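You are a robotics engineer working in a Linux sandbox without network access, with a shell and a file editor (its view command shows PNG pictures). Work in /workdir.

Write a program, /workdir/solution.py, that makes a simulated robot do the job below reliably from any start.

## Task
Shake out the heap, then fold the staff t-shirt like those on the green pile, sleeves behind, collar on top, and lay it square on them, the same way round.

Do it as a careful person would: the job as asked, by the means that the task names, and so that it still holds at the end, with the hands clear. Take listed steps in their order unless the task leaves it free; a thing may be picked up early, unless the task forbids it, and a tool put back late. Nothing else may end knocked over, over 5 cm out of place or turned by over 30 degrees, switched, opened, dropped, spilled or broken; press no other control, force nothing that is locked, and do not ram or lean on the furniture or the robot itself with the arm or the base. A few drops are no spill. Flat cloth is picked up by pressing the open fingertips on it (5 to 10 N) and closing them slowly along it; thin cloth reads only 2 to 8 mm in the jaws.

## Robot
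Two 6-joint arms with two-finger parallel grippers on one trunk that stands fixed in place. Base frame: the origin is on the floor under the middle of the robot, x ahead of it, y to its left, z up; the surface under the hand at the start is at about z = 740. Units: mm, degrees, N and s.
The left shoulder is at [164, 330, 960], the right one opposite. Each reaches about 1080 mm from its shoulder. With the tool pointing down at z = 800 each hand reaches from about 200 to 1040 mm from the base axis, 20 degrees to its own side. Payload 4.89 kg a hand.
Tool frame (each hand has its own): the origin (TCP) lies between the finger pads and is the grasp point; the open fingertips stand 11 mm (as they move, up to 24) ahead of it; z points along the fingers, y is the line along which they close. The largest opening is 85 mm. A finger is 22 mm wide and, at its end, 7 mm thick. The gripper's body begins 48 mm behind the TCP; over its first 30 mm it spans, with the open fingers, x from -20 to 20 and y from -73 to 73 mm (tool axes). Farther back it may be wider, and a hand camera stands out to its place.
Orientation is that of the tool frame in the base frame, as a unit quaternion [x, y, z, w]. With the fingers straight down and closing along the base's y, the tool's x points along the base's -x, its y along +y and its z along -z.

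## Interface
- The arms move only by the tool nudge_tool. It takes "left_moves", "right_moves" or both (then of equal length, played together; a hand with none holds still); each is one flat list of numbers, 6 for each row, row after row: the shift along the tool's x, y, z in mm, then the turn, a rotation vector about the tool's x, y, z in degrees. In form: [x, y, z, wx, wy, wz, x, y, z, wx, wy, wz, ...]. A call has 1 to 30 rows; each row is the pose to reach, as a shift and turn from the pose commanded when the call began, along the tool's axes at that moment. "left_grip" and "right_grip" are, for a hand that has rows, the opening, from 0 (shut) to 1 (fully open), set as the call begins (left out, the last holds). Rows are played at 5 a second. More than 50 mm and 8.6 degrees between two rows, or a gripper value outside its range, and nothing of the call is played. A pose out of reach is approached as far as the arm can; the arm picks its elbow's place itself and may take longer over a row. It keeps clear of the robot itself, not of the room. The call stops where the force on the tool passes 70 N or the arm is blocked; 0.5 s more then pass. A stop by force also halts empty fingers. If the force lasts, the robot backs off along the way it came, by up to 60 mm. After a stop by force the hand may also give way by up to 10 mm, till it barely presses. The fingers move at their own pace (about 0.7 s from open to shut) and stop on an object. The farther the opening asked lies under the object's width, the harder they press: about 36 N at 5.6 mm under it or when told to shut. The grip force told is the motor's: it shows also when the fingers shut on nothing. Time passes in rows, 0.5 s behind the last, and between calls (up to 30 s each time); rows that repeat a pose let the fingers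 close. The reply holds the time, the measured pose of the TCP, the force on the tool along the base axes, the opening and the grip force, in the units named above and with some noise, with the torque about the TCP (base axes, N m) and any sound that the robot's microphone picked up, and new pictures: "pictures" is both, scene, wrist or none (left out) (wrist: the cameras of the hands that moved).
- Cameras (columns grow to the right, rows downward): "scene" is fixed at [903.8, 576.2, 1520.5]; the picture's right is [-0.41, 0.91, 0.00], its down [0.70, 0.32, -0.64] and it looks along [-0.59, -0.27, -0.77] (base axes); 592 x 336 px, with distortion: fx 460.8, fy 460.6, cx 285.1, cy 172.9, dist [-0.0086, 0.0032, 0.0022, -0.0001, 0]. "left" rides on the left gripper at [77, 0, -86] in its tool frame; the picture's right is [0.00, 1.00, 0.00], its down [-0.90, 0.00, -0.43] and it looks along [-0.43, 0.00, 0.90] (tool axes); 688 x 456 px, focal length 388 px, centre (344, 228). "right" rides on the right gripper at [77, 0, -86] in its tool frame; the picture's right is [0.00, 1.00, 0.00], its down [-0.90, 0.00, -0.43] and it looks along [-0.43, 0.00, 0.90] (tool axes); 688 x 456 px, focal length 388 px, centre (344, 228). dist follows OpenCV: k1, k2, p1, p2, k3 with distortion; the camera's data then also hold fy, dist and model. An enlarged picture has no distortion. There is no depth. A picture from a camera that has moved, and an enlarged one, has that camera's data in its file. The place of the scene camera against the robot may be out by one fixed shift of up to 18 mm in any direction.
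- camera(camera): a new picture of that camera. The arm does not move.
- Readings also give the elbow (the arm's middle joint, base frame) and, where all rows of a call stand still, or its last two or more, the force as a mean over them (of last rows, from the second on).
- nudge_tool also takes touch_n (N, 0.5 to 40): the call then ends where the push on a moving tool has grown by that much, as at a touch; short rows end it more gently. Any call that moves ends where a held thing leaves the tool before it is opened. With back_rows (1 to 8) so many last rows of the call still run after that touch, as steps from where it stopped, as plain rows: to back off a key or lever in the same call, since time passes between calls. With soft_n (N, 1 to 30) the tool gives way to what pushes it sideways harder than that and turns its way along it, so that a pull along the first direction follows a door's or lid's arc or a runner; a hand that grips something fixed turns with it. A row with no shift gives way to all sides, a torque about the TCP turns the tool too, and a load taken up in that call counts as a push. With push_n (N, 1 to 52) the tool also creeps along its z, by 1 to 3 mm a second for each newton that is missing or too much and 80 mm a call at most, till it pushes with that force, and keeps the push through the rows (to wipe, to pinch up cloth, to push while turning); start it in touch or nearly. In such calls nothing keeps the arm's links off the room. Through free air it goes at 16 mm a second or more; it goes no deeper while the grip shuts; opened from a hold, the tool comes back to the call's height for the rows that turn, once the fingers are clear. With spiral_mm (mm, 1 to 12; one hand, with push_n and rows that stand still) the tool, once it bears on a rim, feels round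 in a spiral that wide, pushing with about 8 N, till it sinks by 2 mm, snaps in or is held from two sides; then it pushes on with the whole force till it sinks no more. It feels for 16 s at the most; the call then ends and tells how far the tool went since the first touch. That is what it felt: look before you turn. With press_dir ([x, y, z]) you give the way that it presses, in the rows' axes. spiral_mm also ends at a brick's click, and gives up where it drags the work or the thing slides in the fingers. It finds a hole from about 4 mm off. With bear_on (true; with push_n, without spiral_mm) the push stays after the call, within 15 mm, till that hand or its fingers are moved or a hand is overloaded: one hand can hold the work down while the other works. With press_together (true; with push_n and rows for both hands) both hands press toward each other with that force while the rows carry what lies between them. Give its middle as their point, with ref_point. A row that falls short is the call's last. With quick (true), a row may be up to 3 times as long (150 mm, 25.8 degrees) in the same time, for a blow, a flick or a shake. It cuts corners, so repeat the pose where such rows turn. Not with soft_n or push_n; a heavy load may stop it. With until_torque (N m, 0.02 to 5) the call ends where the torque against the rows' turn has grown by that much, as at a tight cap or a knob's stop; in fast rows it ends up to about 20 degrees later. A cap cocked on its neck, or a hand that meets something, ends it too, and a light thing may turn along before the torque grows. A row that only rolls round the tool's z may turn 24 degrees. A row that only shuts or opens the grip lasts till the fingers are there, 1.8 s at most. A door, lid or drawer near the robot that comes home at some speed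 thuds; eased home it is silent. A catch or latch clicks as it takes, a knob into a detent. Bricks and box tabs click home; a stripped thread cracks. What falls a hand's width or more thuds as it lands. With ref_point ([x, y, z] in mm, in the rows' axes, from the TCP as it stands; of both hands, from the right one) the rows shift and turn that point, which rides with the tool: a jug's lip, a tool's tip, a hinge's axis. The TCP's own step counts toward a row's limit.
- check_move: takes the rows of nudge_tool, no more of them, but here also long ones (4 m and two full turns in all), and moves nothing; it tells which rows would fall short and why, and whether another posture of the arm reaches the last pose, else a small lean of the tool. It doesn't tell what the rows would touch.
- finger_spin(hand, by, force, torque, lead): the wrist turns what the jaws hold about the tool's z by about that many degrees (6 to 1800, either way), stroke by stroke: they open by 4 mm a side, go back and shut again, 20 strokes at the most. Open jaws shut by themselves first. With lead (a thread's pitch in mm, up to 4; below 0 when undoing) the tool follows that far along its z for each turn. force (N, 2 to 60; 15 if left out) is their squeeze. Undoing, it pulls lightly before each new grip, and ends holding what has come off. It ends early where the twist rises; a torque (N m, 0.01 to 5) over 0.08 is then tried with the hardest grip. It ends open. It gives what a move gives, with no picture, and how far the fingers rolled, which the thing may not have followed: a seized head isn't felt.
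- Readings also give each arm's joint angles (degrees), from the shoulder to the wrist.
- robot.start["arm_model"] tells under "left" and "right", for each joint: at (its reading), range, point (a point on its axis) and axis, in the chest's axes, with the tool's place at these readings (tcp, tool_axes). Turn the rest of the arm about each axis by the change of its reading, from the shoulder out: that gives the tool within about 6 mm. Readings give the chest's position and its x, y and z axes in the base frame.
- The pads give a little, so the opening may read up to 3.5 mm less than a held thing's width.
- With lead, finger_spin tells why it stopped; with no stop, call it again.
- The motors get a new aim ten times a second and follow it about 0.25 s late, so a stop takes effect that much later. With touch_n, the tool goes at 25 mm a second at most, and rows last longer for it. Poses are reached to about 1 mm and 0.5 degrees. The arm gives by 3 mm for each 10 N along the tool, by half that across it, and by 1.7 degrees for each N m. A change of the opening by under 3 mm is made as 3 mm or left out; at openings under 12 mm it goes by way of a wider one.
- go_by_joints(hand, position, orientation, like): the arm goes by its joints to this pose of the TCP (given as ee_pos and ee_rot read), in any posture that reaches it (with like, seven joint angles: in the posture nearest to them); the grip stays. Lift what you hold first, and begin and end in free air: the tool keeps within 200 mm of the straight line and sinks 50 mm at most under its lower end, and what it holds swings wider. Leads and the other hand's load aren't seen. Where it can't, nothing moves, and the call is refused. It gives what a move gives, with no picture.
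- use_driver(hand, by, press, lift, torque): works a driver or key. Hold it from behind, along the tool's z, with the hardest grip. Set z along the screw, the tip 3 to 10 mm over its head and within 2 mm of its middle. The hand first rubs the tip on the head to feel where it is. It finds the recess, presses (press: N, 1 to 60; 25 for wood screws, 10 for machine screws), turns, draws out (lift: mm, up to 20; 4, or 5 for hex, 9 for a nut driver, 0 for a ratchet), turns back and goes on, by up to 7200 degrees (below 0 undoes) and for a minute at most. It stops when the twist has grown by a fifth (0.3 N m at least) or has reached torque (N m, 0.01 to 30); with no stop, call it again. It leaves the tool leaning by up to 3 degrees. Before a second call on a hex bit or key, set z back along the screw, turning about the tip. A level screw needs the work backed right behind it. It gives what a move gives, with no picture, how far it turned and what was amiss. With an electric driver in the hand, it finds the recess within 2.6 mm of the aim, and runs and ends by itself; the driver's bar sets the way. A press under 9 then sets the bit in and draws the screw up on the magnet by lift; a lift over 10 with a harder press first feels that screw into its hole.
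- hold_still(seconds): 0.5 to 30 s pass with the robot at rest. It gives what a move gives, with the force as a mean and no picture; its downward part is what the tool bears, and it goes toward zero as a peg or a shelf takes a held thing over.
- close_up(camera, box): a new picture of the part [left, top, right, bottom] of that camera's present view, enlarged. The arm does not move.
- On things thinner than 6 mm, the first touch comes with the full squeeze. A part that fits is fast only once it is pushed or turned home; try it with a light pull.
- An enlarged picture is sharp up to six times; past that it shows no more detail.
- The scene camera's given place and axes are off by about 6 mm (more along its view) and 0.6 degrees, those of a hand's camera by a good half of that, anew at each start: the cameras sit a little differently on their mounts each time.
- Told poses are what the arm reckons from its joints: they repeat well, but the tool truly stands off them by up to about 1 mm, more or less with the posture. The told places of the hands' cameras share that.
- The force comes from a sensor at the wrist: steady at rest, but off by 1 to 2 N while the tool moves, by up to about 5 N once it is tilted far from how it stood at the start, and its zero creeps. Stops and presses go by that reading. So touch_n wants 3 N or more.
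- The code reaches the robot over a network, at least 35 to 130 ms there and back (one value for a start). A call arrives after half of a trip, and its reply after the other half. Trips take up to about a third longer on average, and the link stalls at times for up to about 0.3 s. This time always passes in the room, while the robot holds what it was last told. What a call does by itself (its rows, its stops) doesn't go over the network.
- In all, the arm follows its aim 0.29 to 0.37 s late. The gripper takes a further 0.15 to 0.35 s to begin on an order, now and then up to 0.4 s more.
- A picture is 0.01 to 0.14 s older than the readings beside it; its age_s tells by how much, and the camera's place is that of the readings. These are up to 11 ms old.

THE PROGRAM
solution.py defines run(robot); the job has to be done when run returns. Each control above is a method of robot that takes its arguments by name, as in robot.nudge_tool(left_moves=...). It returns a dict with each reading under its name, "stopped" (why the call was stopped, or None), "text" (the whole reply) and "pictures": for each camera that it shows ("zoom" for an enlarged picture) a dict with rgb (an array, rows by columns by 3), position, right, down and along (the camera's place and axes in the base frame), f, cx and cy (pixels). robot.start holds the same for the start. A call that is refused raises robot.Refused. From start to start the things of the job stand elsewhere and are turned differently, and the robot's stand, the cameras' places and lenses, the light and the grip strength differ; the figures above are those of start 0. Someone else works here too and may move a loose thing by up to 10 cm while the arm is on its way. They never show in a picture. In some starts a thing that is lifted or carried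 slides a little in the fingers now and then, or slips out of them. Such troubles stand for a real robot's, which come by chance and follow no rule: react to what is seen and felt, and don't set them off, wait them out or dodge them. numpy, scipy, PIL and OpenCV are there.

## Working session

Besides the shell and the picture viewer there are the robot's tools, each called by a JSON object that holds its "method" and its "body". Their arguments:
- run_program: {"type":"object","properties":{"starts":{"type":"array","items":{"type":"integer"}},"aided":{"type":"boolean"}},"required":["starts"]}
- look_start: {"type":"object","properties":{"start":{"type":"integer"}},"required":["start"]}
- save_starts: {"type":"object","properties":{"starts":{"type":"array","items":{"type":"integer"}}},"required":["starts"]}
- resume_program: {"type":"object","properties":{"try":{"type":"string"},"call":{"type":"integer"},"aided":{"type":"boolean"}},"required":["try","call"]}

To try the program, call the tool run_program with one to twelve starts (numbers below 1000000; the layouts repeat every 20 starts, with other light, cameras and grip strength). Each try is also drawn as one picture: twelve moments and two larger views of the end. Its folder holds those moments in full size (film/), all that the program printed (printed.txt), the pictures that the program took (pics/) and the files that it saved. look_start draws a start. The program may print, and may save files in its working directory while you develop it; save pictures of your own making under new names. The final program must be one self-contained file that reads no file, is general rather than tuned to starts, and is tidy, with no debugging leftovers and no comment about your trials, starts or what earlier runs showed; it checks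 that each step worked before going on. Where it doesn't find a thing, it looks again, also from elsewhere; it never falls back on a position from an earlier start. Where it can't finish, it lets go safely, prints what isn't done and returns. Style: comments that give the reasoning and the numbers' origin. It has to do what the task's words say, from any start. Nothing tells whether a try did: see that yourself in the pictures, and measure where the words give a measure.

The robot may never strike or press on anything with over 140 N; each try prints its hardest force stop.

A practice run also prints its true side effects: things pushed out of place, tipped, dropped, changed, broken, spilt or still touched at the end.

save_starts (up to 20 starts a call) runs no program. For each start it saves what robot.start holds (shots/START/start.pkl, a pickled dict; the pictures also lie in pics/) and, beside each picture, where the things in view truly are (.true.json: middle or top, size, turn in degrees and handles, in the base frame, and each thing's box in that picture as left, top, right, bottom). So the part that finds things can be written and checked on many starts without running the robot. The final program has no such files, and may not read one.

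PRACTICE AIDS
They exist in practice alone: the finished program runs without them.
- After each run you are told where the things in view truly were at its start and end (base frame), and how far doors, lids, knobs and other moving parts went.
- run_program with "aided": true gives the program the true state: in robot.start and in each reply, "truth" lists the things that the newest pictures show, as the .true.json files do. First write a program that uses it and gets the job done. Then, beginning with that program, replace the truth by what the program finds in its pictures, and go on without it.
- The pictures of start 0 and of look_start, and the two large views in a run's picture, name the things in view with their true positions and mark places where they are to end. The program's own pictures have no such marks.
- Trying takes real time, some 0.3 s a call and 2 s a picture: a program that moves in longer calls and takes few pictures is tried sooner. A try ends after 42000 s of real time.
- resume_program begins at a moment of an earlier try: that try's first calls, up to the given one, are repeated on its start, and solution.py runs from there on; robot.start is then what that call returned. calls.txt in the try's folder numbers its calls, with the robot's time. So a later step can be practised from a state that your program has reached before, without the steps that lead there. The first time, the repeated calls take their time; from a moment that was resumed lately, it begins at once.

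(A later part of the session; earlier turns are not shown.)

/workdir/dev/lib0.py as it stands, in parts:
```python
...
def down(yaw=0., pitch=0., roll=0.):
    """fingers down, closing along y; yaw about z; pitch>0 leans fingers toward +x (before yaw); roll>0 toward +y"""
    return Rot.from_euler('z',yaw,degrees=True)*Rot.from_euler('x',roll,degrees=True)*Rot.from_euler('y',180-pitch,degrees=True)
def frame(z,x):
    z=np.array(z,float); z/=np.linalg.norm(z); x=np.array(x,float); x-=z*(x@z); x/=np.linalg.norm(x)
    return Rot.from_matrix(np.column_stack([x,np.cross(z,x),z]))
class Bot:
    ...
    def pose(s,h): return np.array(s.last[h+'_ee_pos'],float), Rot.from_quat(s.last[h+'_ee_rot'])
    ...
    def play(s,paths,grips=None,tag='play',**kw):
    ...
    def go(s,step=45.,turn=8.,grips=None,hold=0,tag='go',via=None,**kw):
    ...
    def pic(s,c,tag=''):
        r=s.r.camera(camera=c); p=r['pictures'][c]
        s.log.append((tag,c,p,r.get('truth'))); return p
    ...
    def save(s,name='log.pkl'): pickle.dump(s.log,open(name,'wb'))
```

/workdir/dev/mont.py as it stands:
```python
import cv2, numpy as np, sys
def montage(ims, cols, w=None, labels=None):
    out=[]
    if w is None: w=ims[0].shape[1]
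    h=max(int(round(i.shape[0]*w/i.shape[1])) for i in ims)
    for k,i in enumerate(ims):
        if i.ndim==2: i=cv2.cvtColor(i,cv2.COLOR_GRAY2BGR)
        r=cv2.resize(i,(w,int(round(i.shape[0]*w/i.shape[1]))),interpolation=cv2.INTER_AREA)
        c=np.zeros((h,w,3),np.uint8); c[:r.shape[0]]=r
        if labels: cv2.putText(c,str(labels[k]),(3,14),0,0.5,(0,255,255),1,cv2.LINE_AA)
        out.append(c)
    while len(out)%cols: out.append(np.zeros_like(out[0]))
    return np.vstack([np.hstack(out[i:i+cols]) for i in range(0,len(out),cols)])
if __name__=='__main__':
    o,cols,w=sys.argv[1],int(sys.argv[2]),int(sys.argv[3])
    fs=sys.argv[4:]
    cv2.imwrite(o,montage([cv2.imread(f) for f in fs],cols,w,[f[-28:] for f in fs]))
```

View /tmp/a.jpg

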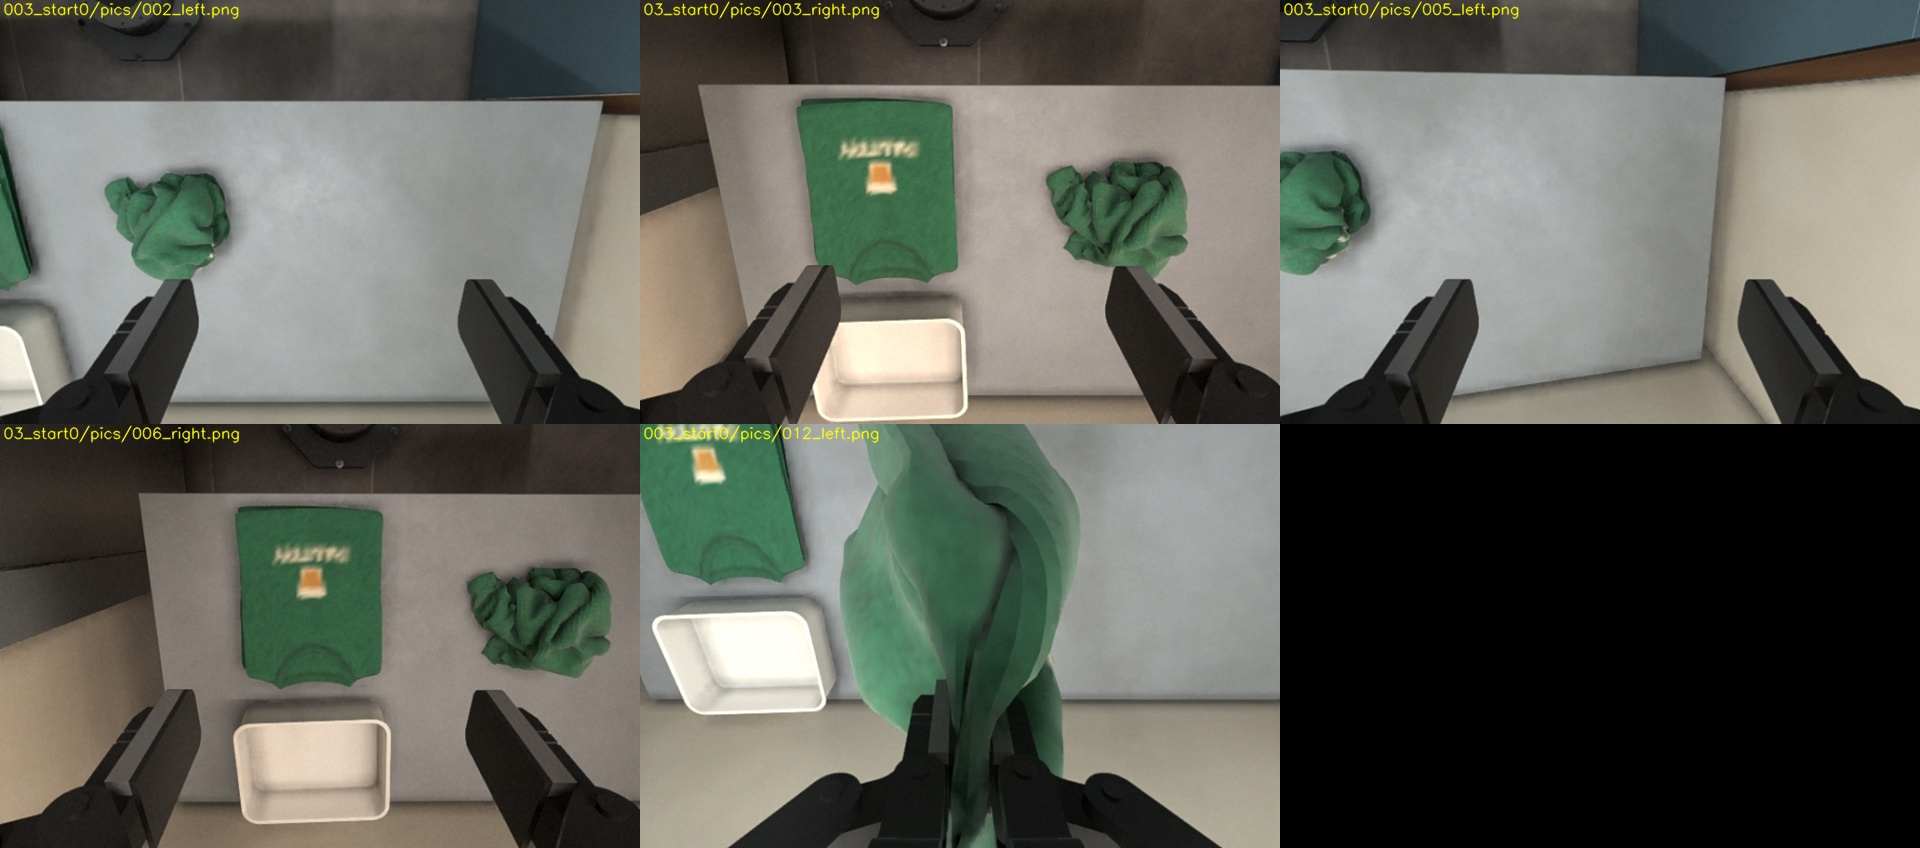

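View /tmp/b.jpg

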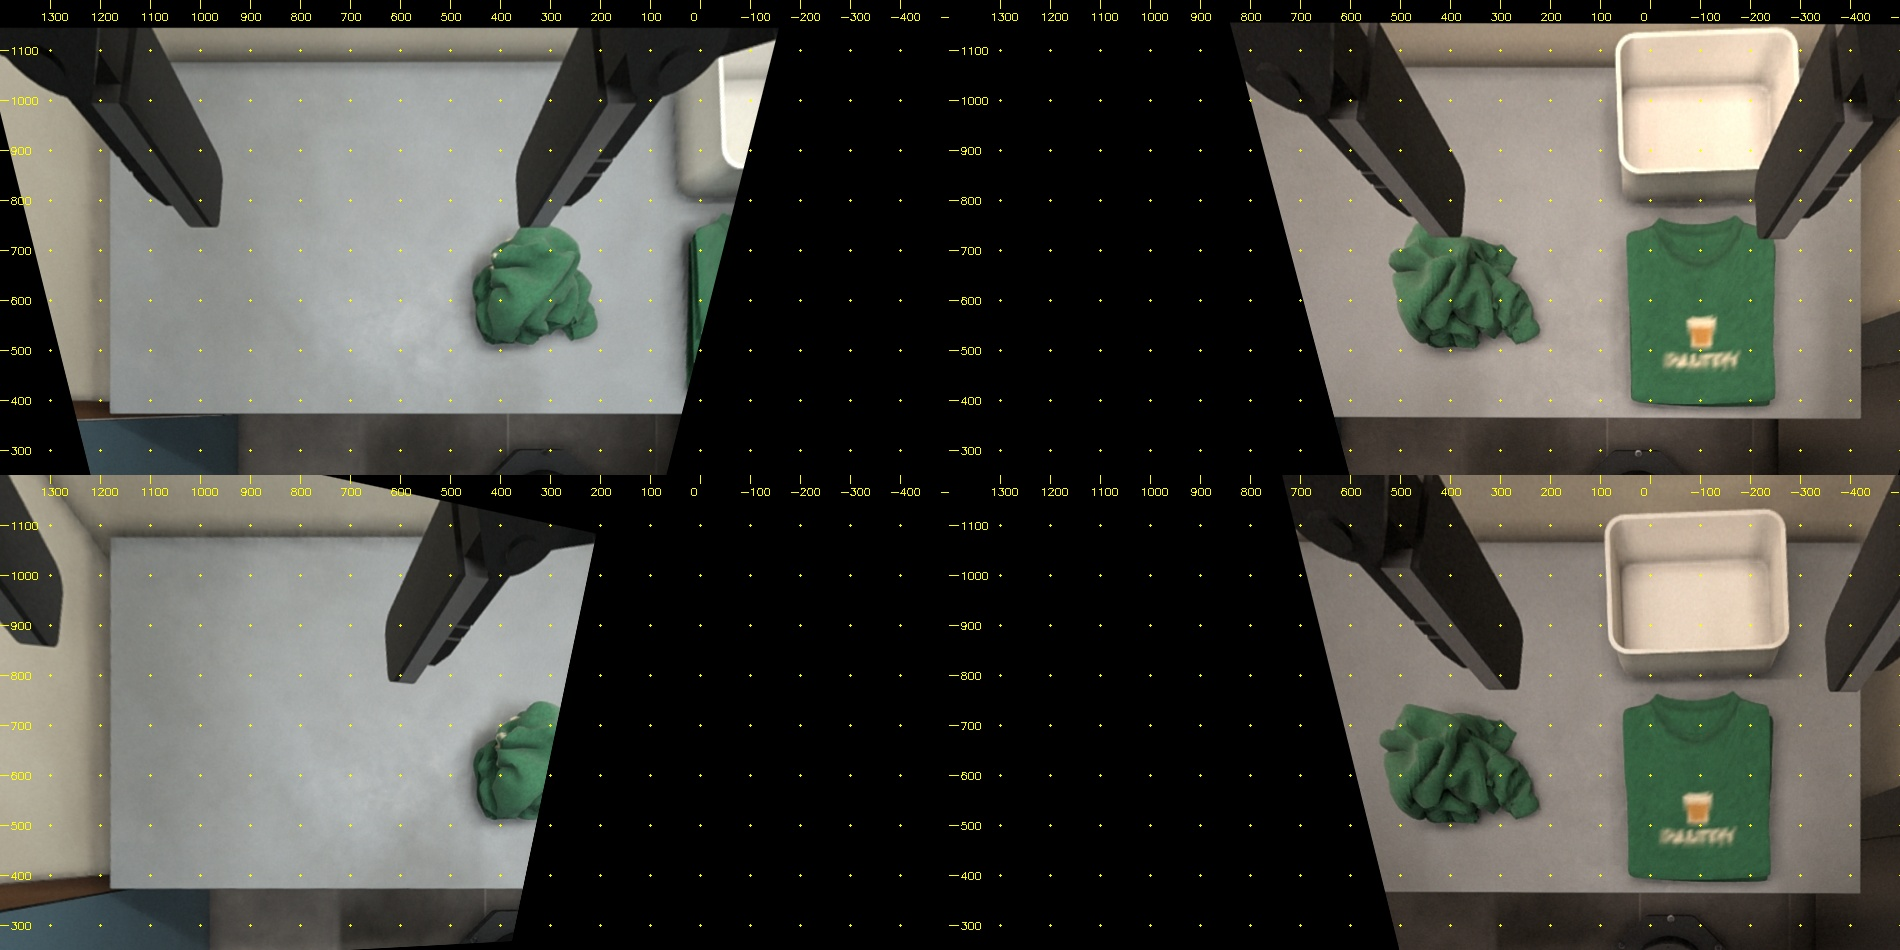

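{"method": "run_program", "body": {"starts": [1,6,7,14], "aided": true}}

```text
start 1: the program ran to its end; ended at 10 s after 5 calls; force stops 0; side effects: staff tee is still touched; picture: runs/004_start1/film.png
truly, at the start (base frame, mm): green staff t-shirt middle [674.0, 317.0, 784.0], its own corners (two of the hem, then the upper outer ends) [[767.0, 325.0, 744.0], [663.0, 299.0, 742.0], [754.0, 443.0, 752.0], [742.0, 258.0, 741.0]], the middle of its top edge [564.0, 349.0, 745.0], 12% lying open; folded green t-shirt middle [634.0, -147.0, 769.0], turned -89.0 degrees; folded green t-shirt middle [640.0, -155.0, 749.0], turned -92.0 degrees
truly, at the end (base frame, mm): green staff t-shirt middle [592.0, 311.0, 1193.0], its own corners (two of the hem, then the upper outer ends) [[675.0, 364.0, 1112.0], [587.0, 384.0, 1095.0], [489.0, 288.0, 994.0], [674.0, 292.0, 1013.0]], the middle of its top edge [563.0, 254.0, 1038.0], 11% lying open
begin 02:11:47
[go] t=1.4 real=4 stop=None l:[470.0, 560.0, 1380.0] F[0.4, 0.0, 0.1] w85.3 r:[450.0, -30.0, 1350.0] F[-1.5, -0.6, -1.2] w85.3
[go] t=3.3 real=8 stop=None l:[674.0, 316.0, 950.0] F[-0.2, 0.2, -0.7] w85.3 r:[500.0, -200.0, 1200.0] F[-0.8, 0.9, 0.1] w85.3
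[go] t=5.1 real=54 stop=None l:[674.0, 317.0, 865.0] F[0.2, 0.3, 0.1] w34.3 r:[500.0, -200.0, 1200.0] F[-0.7, -0.1, -0.3] w85.3
[grip] t=7.2 real=163 stop=None l:[674.0, 317.0, 865.0] F[0.3, 0.3, 0.0] w4.1 r:[500.0, -200.0, 1200.0] F[-1.3, 0.1, 0.0] w85.3
[go] t=9.6 real=273 stop=None l:[597.0, 318.0, 1413.0] F[0.2, -0.1, -2.2] w4.1 r:[500.0, -200.0, 1200.0] F[-1.4, 0.0, -0.9] w85.3
    ['left hand out of reach, approached as far as the arm can: row 5 (row 5: joint 3 at its end (1 is at the shoulder); short by 37.0 mm and 0.0 degrees)', "left joints allow a turn about the tool's z of: [170.0, -170.0]"]
   truth {'name': 'green staff t-shirt', 'centre': [593.0, 312.0, 1193.0], 'corners': [[716.0, 342.0, 1142.0], [585.0, 430.0, 1139.0], [476.0, 320.0, 1004.0], [616.0, 185.0, 1048.0]], 'top_z': 1427.0, 'own_corners': [[674.0, 365.0, 1112.0], [591.0, 384.0, 1095.0], [490.0, 295.0, 994.0], [676.0, 291.0, 1013.0]], 'lies_open': 0.11, 'neck': [563.0, 255.0, 1038.0]}
end 02:16:20

start 6: the program ran to its end; ended at 13 s after 5 calls; force stops 0; side effects: staff tee is still touched; picture: runs/004_start6/film.png
truly, at the start (base frame, mm): green staff t-shirt middle [707.0, 362.0, 784.0], its own corners (two of the hem, then the upper outer ends) [[613.0, 354.0, 744.0], [718.0, 381.0, 742.0], [627.0, 237.0, 752.0], [638.0, 422.0, 741.0]], the middle of its top edge [816.0, 331.0, 745.0], 12% lying open; folded green t-shirt middle [685.0, -125.0, 769.0], turned -90.0 degrees
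truly, at the end (base frame, mm): green staff t-shirt middle [640.0, 365.0, 1161.0], its own corners (two of the hem, then the upper outer ends) [[594.0, 323.0, 1056.0], [638.0, 310.0, 1067.0], [740.0, 385.0, 968.0], [548.0, 377.0, 980.0]], the middle of its top edge [643.0, 428.0, 1012.0], 10% lying open
begin 02:11:47
[go] t=1.3 real=4 stop=None l:[470.0, 560.0, 1380.0] F[0.0, -0.5, -0.2] w85.3 r:[449.0, -30.0, 1351.0] F[-1.4, -0.3, -0.4] w85.3
[go] t=3.3 real=8 stop=None l:[707.0, 361.0, 950.0] F[0.2, 0.5, 0.3] w85.3 r:[499.0, -200.0, 1200.0] F[-0.6, 0.2, 0.2] w85.3
[go] t=5.0 real=53 stop=None l:[706.0, 362.0, 865.0] F[0.4, 0.2, 0.1] w33.6 r:[500.0, -200.0, 1200.0] F[-0.3, 0.0, 0.0] w85.3
[grip] t=10.7 real=312 stop=None l:[706.0, 362.0, 865.0] F[0.4, 0.2, 0.2] w4.9 r:[500.0, -200.0, 1200.0] F[-0.4, 0.0, -0.1] w85.3
[go] t=13.2 real=384 stop=None l:[634.0, 362.0, 1392.0] F[0.2, 0.0, -1.4] w4.9 r:[500.0, -199.0, 1200.0] F[-0.3, -0.2, 0.5] w85.3
    ['left hand out of reach, approached as far as the arm can: row 5 (row 5: joint 3 at its end (1 is at the shoulder); short by 58.0 mm and 0.0 degrees)', "left joints allow a turn about the tool's z of: [160.0, -180.0]"]
   truth {'name': 'green staff t-shirt', 'centre': [640.0, 365.0, 1161.0], 'corners': [[742.0, 393.0, 980.0], [602.0, 481.0, 1021.0], [520.0, 324.0, 1101.0], [695.0, 285.0, 1188.0]], 'top_z': 1403.0, 'own_corners': [[594.0, 323.0, 1056.0], [637.0, 310.0, 1067.0], [739.0, 384.0, 968.0], [548.0, 379.0, 980.0]], 'lies_open': 0.1, 'neck': [644.0, 429.0, 1012.0]}
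end 02:18:11

start 7: the program ran to its end; ended at 14 s after 5 calls; force stops 0; side effects: staff tee is still touched; picture: runs/004_start7/film.png
truly, at the start (base frame, mm): green staff t-shirt middle [524.0, 217.0, 784.0], its own corners (two of the hem, then the upper outer ends) [[617.0, 225.0, 744.0], [513.0, 199.0, 742.0], [604.0, 343.0, 752.0], [592.0, 158.0, 741.0]], the middle of its top edge [414.0, 249.0, 745.0], 12% lying open; folded green t-shirt middle [491.0, -224.0, 769.0], turned -88.0 degrees; folded green t-shirt middle [497.0, -230.0, 749.0], turned -91.0 degrees
truly, at the end (base frame, mm): green staff t-shirt middle [439.0, 221.0, 1220.0], its own corners (two of the hem, then the upper outer ends) [[490.0, 261.0, 1115.0], [446.0, 280.0, 1128.0], [352.0, 175.0, 1026.0], [516.0, 228.0, 1041.0]], the middle of its top edge [437.0, 174.0, 1070.0], 9% lying open; folded green t-shirt middle [491.0, -224.0, 769.0], turned -88.0 degrees
begin 02:11:52
[go] t=1.8 real=5 stop=None l:[469.0, 560.0, 1380.0] F[-0.4, -0.5, 0.0] w85.1 r:[450.0, -30.0, 1350.0] F[-0.5, -0.1, 0.6] w85.1
[go] t=4.4 real=12 stop=None l:[523.0, 217.0, 950.0] F[0.2, -0.1, 0.3] w85.1 r:[500.0, -199.0, 1200.0] F[0.0, 0.3, -0.1] w85.1
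[go] t=6.2 real=75 stop=None l:[524.0, 216.0, 865.0] F[-0.1, -0.3, 0.4] w33.3 r:[500.0, -199.0, 1200.0] F[-0.5, 0.4, 0.3] w85.1
[grip] t=11.9 real=312 stop=None l:[524.0, 216.0, 866.0] F[0.0, -0.4, 0.5] w4.8 r:[500.0, -199.0, 1200.0] F[-0.3, 0.3, 0.7] w85.1
[go] t=13.9 real=376 stop=None l:[444.0, 217.0, 1450.0] F[-0.2, -0.5, -1.3] w4.8 r:[501.0, -199.0, 1200.0] F[-0.4, 0.0, 0.8] w85.1
   truth {'name': 'green staff t-shirt', 'centre': [438.0, 221.0, 1220.0], 'corners': [[531.0, 289.0, 1170.0], [371.0, 305.0, 1240.0], [330.0, 187.0, 1036.0], [488.0, 110.0, 1071.0]], 'top_z': 1462.0, 'own_corners': [[489.0, 262.0, 1115.0], [445.0, 280.0, 1128.0], [354.0, 172.0, 1026.0], [514.0, 229.0, 1041.0]], 'lies_open': 0.09, 'neck': [437.0, 175.0, 1070.0]}
end 02:18:07

start 14: the program ran to its end; ended at 13 s after 5 calls; force stops 0; side effects: staff tee is still touched; picture: runs/004_start14/film.png
truly, at the start (base frame, mm): green staff t-shirt middle [607.0, 362.0, 784.0], its own corners (two of the hem, then the upper outer ends) [[513.0, 354.0, 744.0], [618.0, 381.0, 742.0], [527.0, 237.0, 752.0], [538.0, 422.0, 741.0]], the middle of its top edge [716.0, 331.0, 745.0], 12% lying open; folded green t-shirt middle [578.0, 34.0, 769.0], turned -89.0 degrees; folded green t-shirt middle [584.0, 27.0, 749.0], turned -92.0 degrees
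truly, at the end (base frame, mm): green staff t-shirt middle [530.0, 364.0, 1217.0], its own corners (two of the hem, then the upper outer ends) [[473.0, 333.0, 1112.0], [530.0, 318.0, 1118.0], [628.0, 392.0, 1022.0], [439.0, 367.0, 1040.0]], the middle of its top edge [540.0, 419.0, 1071.0], 10% lying open
begin 02:11:46
[go] t=1.7 real=6 stop=None l:[470.0, 560.0, 1380.0] F[-0.1, -0.1, -0.8] w85.3 r:[450.0, -30.0, 1349.0] F[0.1, -0.1, -0.1] w85.3
[go] t=3.4 real=12 stop=None l:[606.0, 362.0, 950.0] F[1.1, -0.4, 0.0] w85.3 r:[500.0, -200.0, 1200.0] F[0.1, -0.9, 0.5] w85.3
[go] t=5.3 real=67 stop=None l:[607.0, 362.0, 865.0] F[0.5, -0.3, 1.0] w33.8 r:[500.0, -199.0, 1200.0] F[0.1, -0.3, 0.3] w85.3
[grip] t=11.0 real=312 stop=None l:[607.0, 362.0, 866.0] F[0.4, -0.2, 0.4] w5.8 r:[500.0, -199.0, 1200.0] F[0.1, -0.2, 0.3] w85.3
[go] t=13.4 real=381 stop=None l:[527.0, 362.0, 1450.0] F[-0.2, -0.2, -1.4] w5.8 r:[500.0, -200.0, 1200.0] F[0.2, 0.2, 0.1] w85.3
   truth {'name': 'green staff t-shirt', 'centre': [530.0, 364.0, 1217.0], 'corners': [[647.0, 370.0, 1033.0], [470.0, 481.0, 1074.0], [421.0, 306.0, 1160.0], [587.0, 287.0, 1239.0]], 'top_z': 1458.0, 'own_corners': [[473.0, 333.0, 1112.0], [530.0, 318.0, 1118.0], [630.0, 391.0, 1022.0], [439.0, 366.0, 1040.0]], 'lies_open': 0.1, 'neck': [540.0, 419.0, 1071.0]}
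end 02:18:07
```

```bash
cd /workdir; cat /tmp/load.txt | awk 'NR%3==0'; pkill -f loadavg; cat runs/004_start6/calls.txt; python3 dev/mont.py /tmp/a.jpg 4 480 runs/004_start*/pics/*_left.png runs/004_start*/pics/00[1-9]_right.png
```

```text
02:11:51 0.00 0.00 0.00 5/143 1246
02:12:52 0.00 0.00 0.00 2/144 1256
02:13:52 0.00 0.00 0.00 3/144 1266
02:14:52 0.00 0.00 0.00 1/143 1275
02:15:52 0.00 0.00 0.00 2/143 1284
02:16:52 0.00 0.00 0.00 2/141 1294
02:17:52 0.00 0.00 0.00 2/140 1303
02:18:52 0.00 0.00 0.00 2/130 1325
02:19:52 0.00 0.00 0.00 2/128 1371
02:20:52 0.00 0.00 0.00 2/128 1380
02:21:52 0.00 0.00 0.00 1/127 1390
1 1.3 s nudge_tool
2 3.3 s nudge_tool
3 5.0 s nudge_tool
4 10.7 s nudge_tool
5 13.2 s nudge_tool
```

View /tmp/a.jpg

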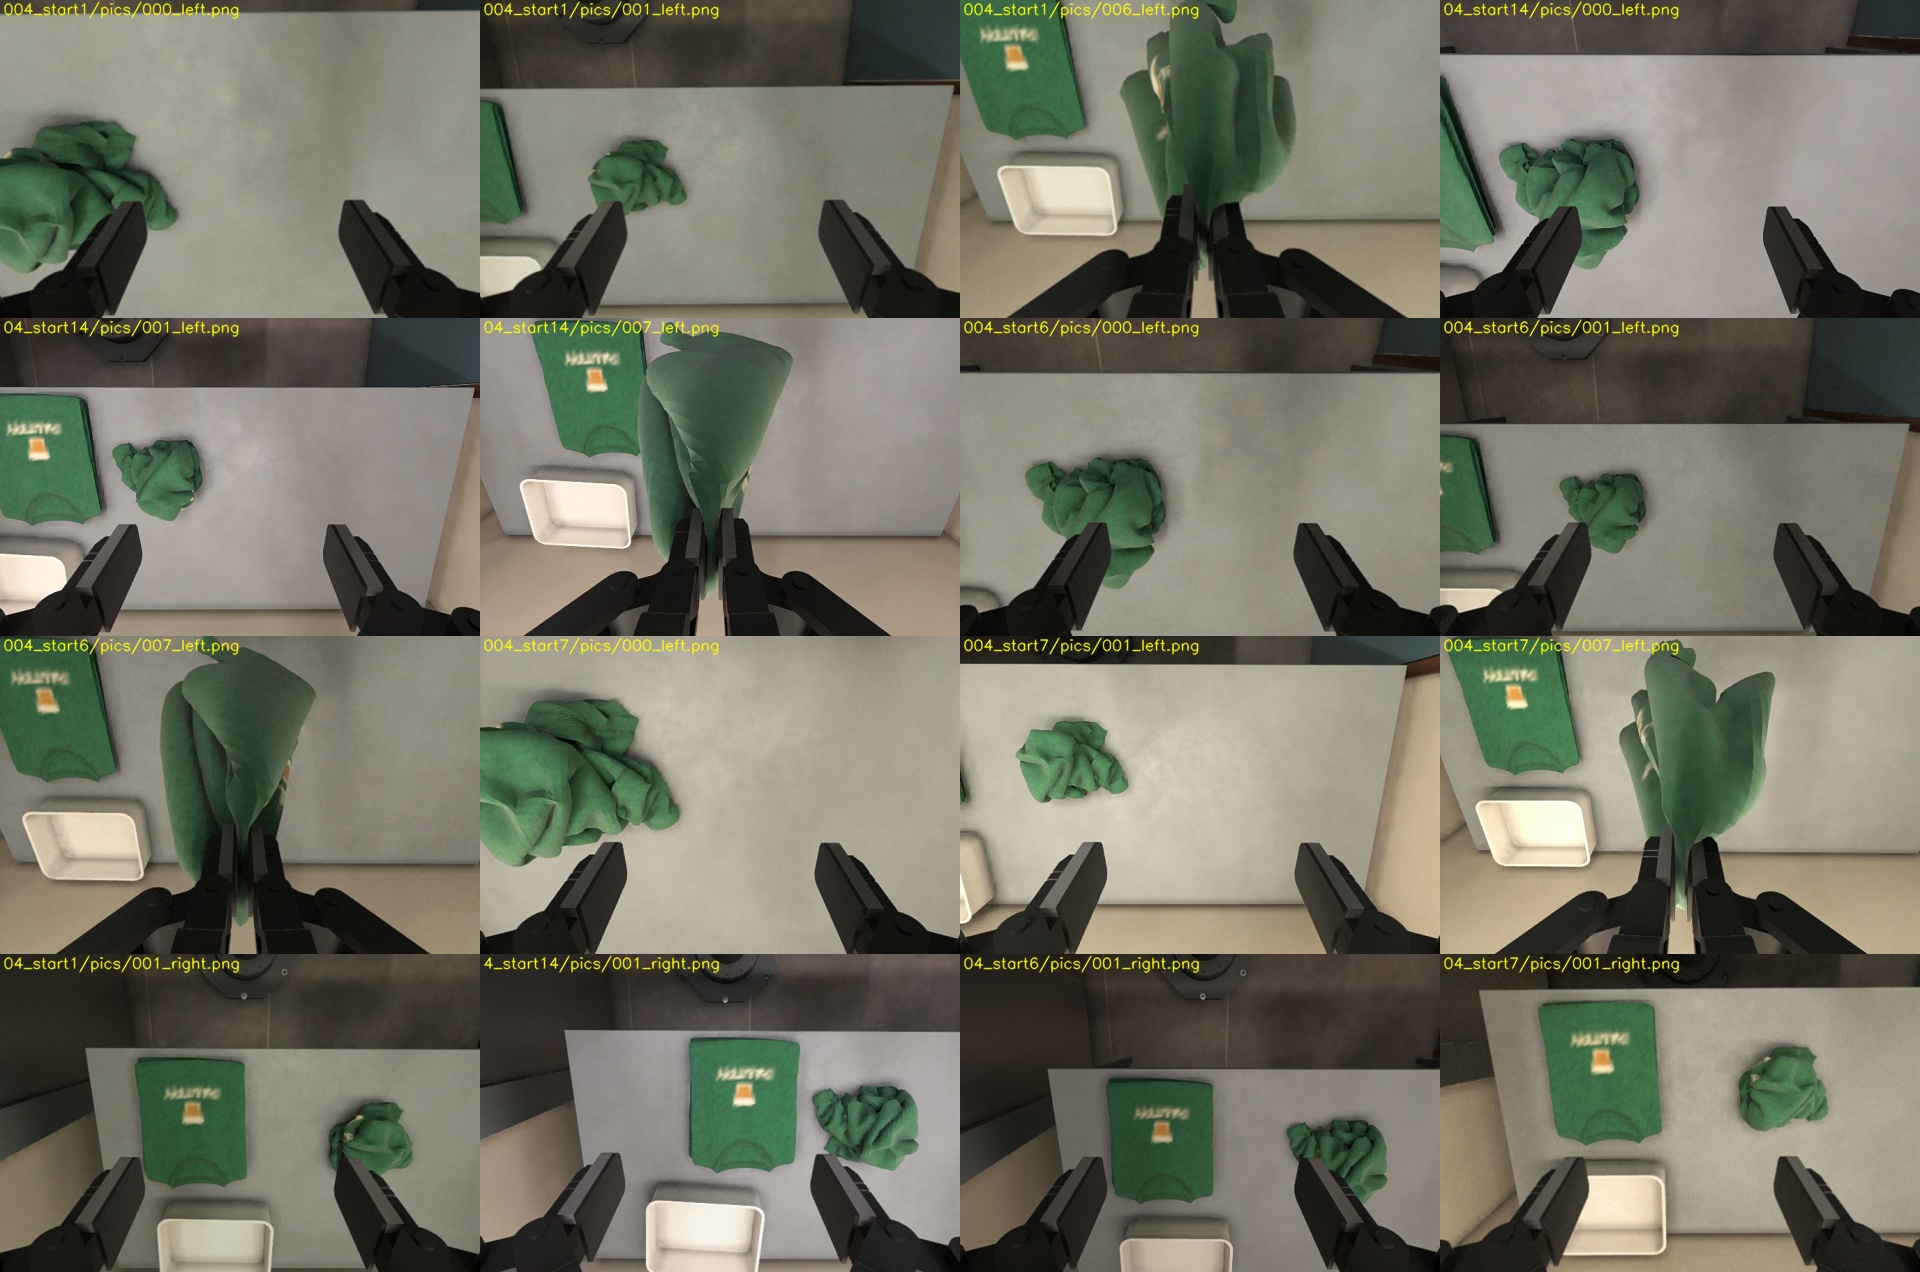

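```bash
cd /workdir; cat >> dev/lib0.py <<'E'

BASE={'left':np.array([60.,420,960]),'right':np.array([60.,-420,960])}
OFF={'left':-134.,'right':134.}
Z=np.array([0,0,1.])
def stretch_of(h,p,R):
    """distance shoulder - first wrist joint (817 = arm straight)"""
    z=R.apply(Z); c=np.asarray(p,float)-242*z-BASE[h]; r=np.hypot(*c[:2])
    if r<150: return 999
    a=np.arctan2(c[1],c[0])-np.arcsin(OFF[h]/r); n=np.array([-np.sin(a),np.cos(a),0])
    a5=np.cross(z,n); a5/=max(np.linalg.norm(a5),1e-6)
    w=c-OFF[h]*n-100*a5
    return np.linalg.norm(w)
def leaned(h,p,R0,lim=790,amin=0):
    d=np.asarray(p,float)[:2]-BASE[h][:2]; a=np.arctan2(d[1],d[0])-np.arcsin(OFF[h]/max(np.hypot(*d),200)); ax=np.array([np.sin(a),-np.cos(a),0])
    best=None
    for t in range(amin,125,1):
        R=Rot.from_rotvec(ax*np.radians(t))*R0; s=stretch_of(h,p,R)
        if s<=lim: return R
        if best is None or s<best[0]: best=(s,R)
    return best[1]
def tipz(w): return 24-57+np.sqrt(57**2-(w/2-5.3)**2)
def pinch_rot(h,p,yaw,lim=795):
    best=None
    for t in range(0,56,2):
        for sg in (1,-1):
            R=down(yaw,sg*t); s=stretch_of(h,p,R)
            if s<=lim: return R,sg*t
            if best is None or s<best[0]: best=(s,R,sg*t)
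    return best[1:]
E
cat > solution.py <<'E'
import sys, os
sys.path.insert(0,'/workdir/dev')
from lib0 import *
Q=dict(quick=True,step=130,turn=22)
def shirt(b,cams=('scene','left','right'),tag=''):
    out=None
    for c in cams:
        b.pic(c,tag)
        for t in b.log[-1][3] or []:
            if 'staff' in t['name']: out=t
    print('  truth',tag,out and {k:out[k] for k in ('own_corners','neck','lies_open','top_z')},flush=True)
    b.save()
    return out
def fly(b,yaws=None,**kw):
    """way points of both hands, with the lean that the reach needs"""
    g={}
    for h in H:
        if h in kw:
            g[h]=[(p,leaned(h,p,down(b.yaw[h]))) for p in kw.pop(h)]
    return b.go(**g,**kw)
def pinch(b,tg,w=45.,press=1.5):
    pre={}; dn={}
    for h,(p,yaw) in tg.items():
        yaw=(yaw+90-(30 if h=='right' else 0))%180-90+(30 if h=='right' else 0)
        R,t=pinch_rot(h,[p[0],p[1],765],yaw); b.yaw[h]=yaw
        tip=np.array([p[0],p[1],742-press+11*abs(np.sin(np.radians(t)))])
        q=tip-R.apply(Z)*tipz(w)
        pre[h]=[(np.r_[q[:2],900],R),(q+[0,0,45],R)]; dn[h]=(q,R)
        print('  pinch',h,np.round(p),yaw,t)
    b.go(**pre,**Q,grips={h:w/85 for h in tg})
    b.go(**dn,step=20,hold=1)
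    b.play({h:[(q+[0,0,0.4*k],R) for k in range(1,6)] for h,(q,R) in dn.items()},{h:0 for h in tg},'close')
def unit(v): v=np.array(v,float); return v/np.linalg.norm(v)
def ang(v): return np.degrees(np.arctan2(v[1],v[0]))
def run(robot):
    b=Bot(robot); b.yaw={'left':0,'right':0}
    T=robot.start['truth']; c=[t for t in T if 'staff' in t['name']][0]['centre']
    pile=[t for t in T if 'folded' in t['name']][0]['centre']
    x0=pile[0]-215; yp=pile[1]+150
    var=int(os.getcwd().split('start')[-1])%4
    print('variant',var,x0,yp)
    PARK=([450,-150,1200],down(0))
    b.go(left=([c[0],c[1],960],down(0)),right=PARK,**Q,grips={'left':0.5})
    b.go(left=([c[0],c[1],860],down(0)),step=50)
    b.play({'left':[([c[0],c[1],860+.4*k],down(0)) for k in range(1,6)]},{'left':0},'close')
    xs=x0+220
    b.go(left=[([xs,yp+250,1280],down(0))]*3+[([xs,yp+270,1170],down(0)),([xs,yp+480,930],down(0)),([xs,yp+720,800],down(0))],step=75,quick=True)
    b.go(left=[([xs,yp+730,810],down(0)),([xs,yp+740,900],down(0))],grips={'left':0.6},step=25)
    b.go(left=([xs-100,yp+450,1300],down(0,-10)),**Q,grips={'left':1})
    t=shirt(b,('left','scene'),'streak1')
    oc=np.array(t['own_corners']); k1=int(np.argmin(oc[:,1])); p=oc[k1]+[0,22,0]
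    print('E1',k1)
    pinch(b,{'left':(p,90)})
    # hang
    b.yaw['left']=b.yaw['left']
    xs=x0+130
    top=np.array([xs,yp+250,1780.])
    fly(b,left=[[p[0],p[1]+60,1100],[xs,yp+330,1450],top],right=[[420,-200,1200]],**Q)
    R=b.cmd['left'][1]
    if var in (0,1):
        b.play({'left':[(top+[0,0,d],R) for d in (-110,-110,0,0,-110,-110,0,0,0,0)]},quick=True,tag='shake')
    b.go(right=([330,-230,1250],frame([0.25,1,0.25],[0,0,1])),**Q)
    t=shirt(b,('right','left','scene'),'hang1')
    oc=np.array(t['own_corners']); k2=int(np.argmin(oc[:,2])); D=np.linalg.norm(oc[k2]-b.pose('left')[0]); print('E2',k2,'D',D)
    fly(b,left=[[xs,yp+130,740+D+20],[xs,yp+150,740+D-50],[xs,yp+400,740+D-330],[xs,yp+760,740+D-620]],right=[[xs-90,yp+60,1100]]*4,quick=True,step=75,turn=22)
    t=shirt(b,('right','left','scene'),'tail')
    oc=np.array(t['own_corners']); p=oc[k2]+[0,22,0]
    pinch(b,{'right':(p,90)})
    D-=35
    ym=yp+60+D/2
    def pair(x,z,d): return dict(left=[x,ym+d/2,z],right=[x,ym-d/2,z])
    def path(*ps): return {h:[q[h] for q in ps] for h in H}
    fly(b,**path(pair(xs-50,1100,D-120),pair(x0-60,1270,D-40),pair(x0-60,1270,D-10)),**Q,hold=1)
    t=shirt(b,('right','left','scene'),'diag')
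    fly(b,**path(pair(x0-70,850,D-10),pair(x0+60,800,D-10),pair(x0+430,785,D-10)),quick=True,step=70,turn=22)
    pl={h:b.cmd[h][0] for h in H}
    fly(b,**{h:[pl[h]+[0,0,3],pl[h]+[0,0,6],pl[h]+[0,0,9],pl[h]+[10,0,100]] for h in H},grips={'left':.6,'right':.6},step=45)
    b.go(left=([x0+100,yp+650,1380],down(0,-10)),right=([x0+50,yp+100,1280],down(0,-5,10)),**Q,grips={'left':1,'right':1})
    t=shirt(b,('right','left','scene'),'laid')
    b.go(left=([x0+100,yp+450,1380],down(0,-10)),right=PARK,**Q)
    t=shirt(b,('left',),'laid')
E
cd dev; python3 - <<'E'
from lib0 import *
for h,p,R in [('left',[413.2,623.1,1033.4],down()),('left',[608,362,1412],down()),('right',[454,53,1336],down(0,-8))]: print(stretch_of(h,p,R))
for h,p in [('left',[500,300,1780]),('left',[500,180,1700]),('right',[800,110,785]),('right',[310,110,1270]),('left',[800,1000,785]),('left',[310,1000,1270]),('right',[410,110,1100])]:
    R=leaned(h,p,down(-90 if h=='left' else 90)); print(h,p,R.apply(Z).round(2),stretch_of(h,p,R))
E
```

```text
424.9330257025514
818.8064062120377
817.1716575095303
left [500, 300, 1780] [ 0.98  0.03 -0.19] 788.6663342263341
left [500, 180, 1700] [ 0.88 -0.2  -0.44] 788.0090777543678
right [800, 110, 785] [ 0.06  0.03 -1.  ] 785.915302991214
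right [310, 110, 1270] [ 0.  0. -1.] 725.294837510769
left [800, 1000, 785] [ 0.13  0.14 -0.98] 787.4772365494838
left [310, 1000, 1270] [ 0. -0. -1.] 756.4434399922272
right [410, 110, 1100] [ 0.  0. -1.] 645.9099992102156
```

```bash
cd /workdir; sed -i 's|right=\[\[xs-90,yp+60,1100\]\]\*4|right=[[330,-230,1250],[330,-230,1250],[380,-100,1150],[xs-90,yp+60,1100]]|' solution.py; grep -n "380,-100" solution.py | cut -c1-80
```

```text
65:    fly(b,left=[[xs,yp+130,740+D+20],[xs,yp+150,740+D-50],[xs,yp+400,740+D-33
```

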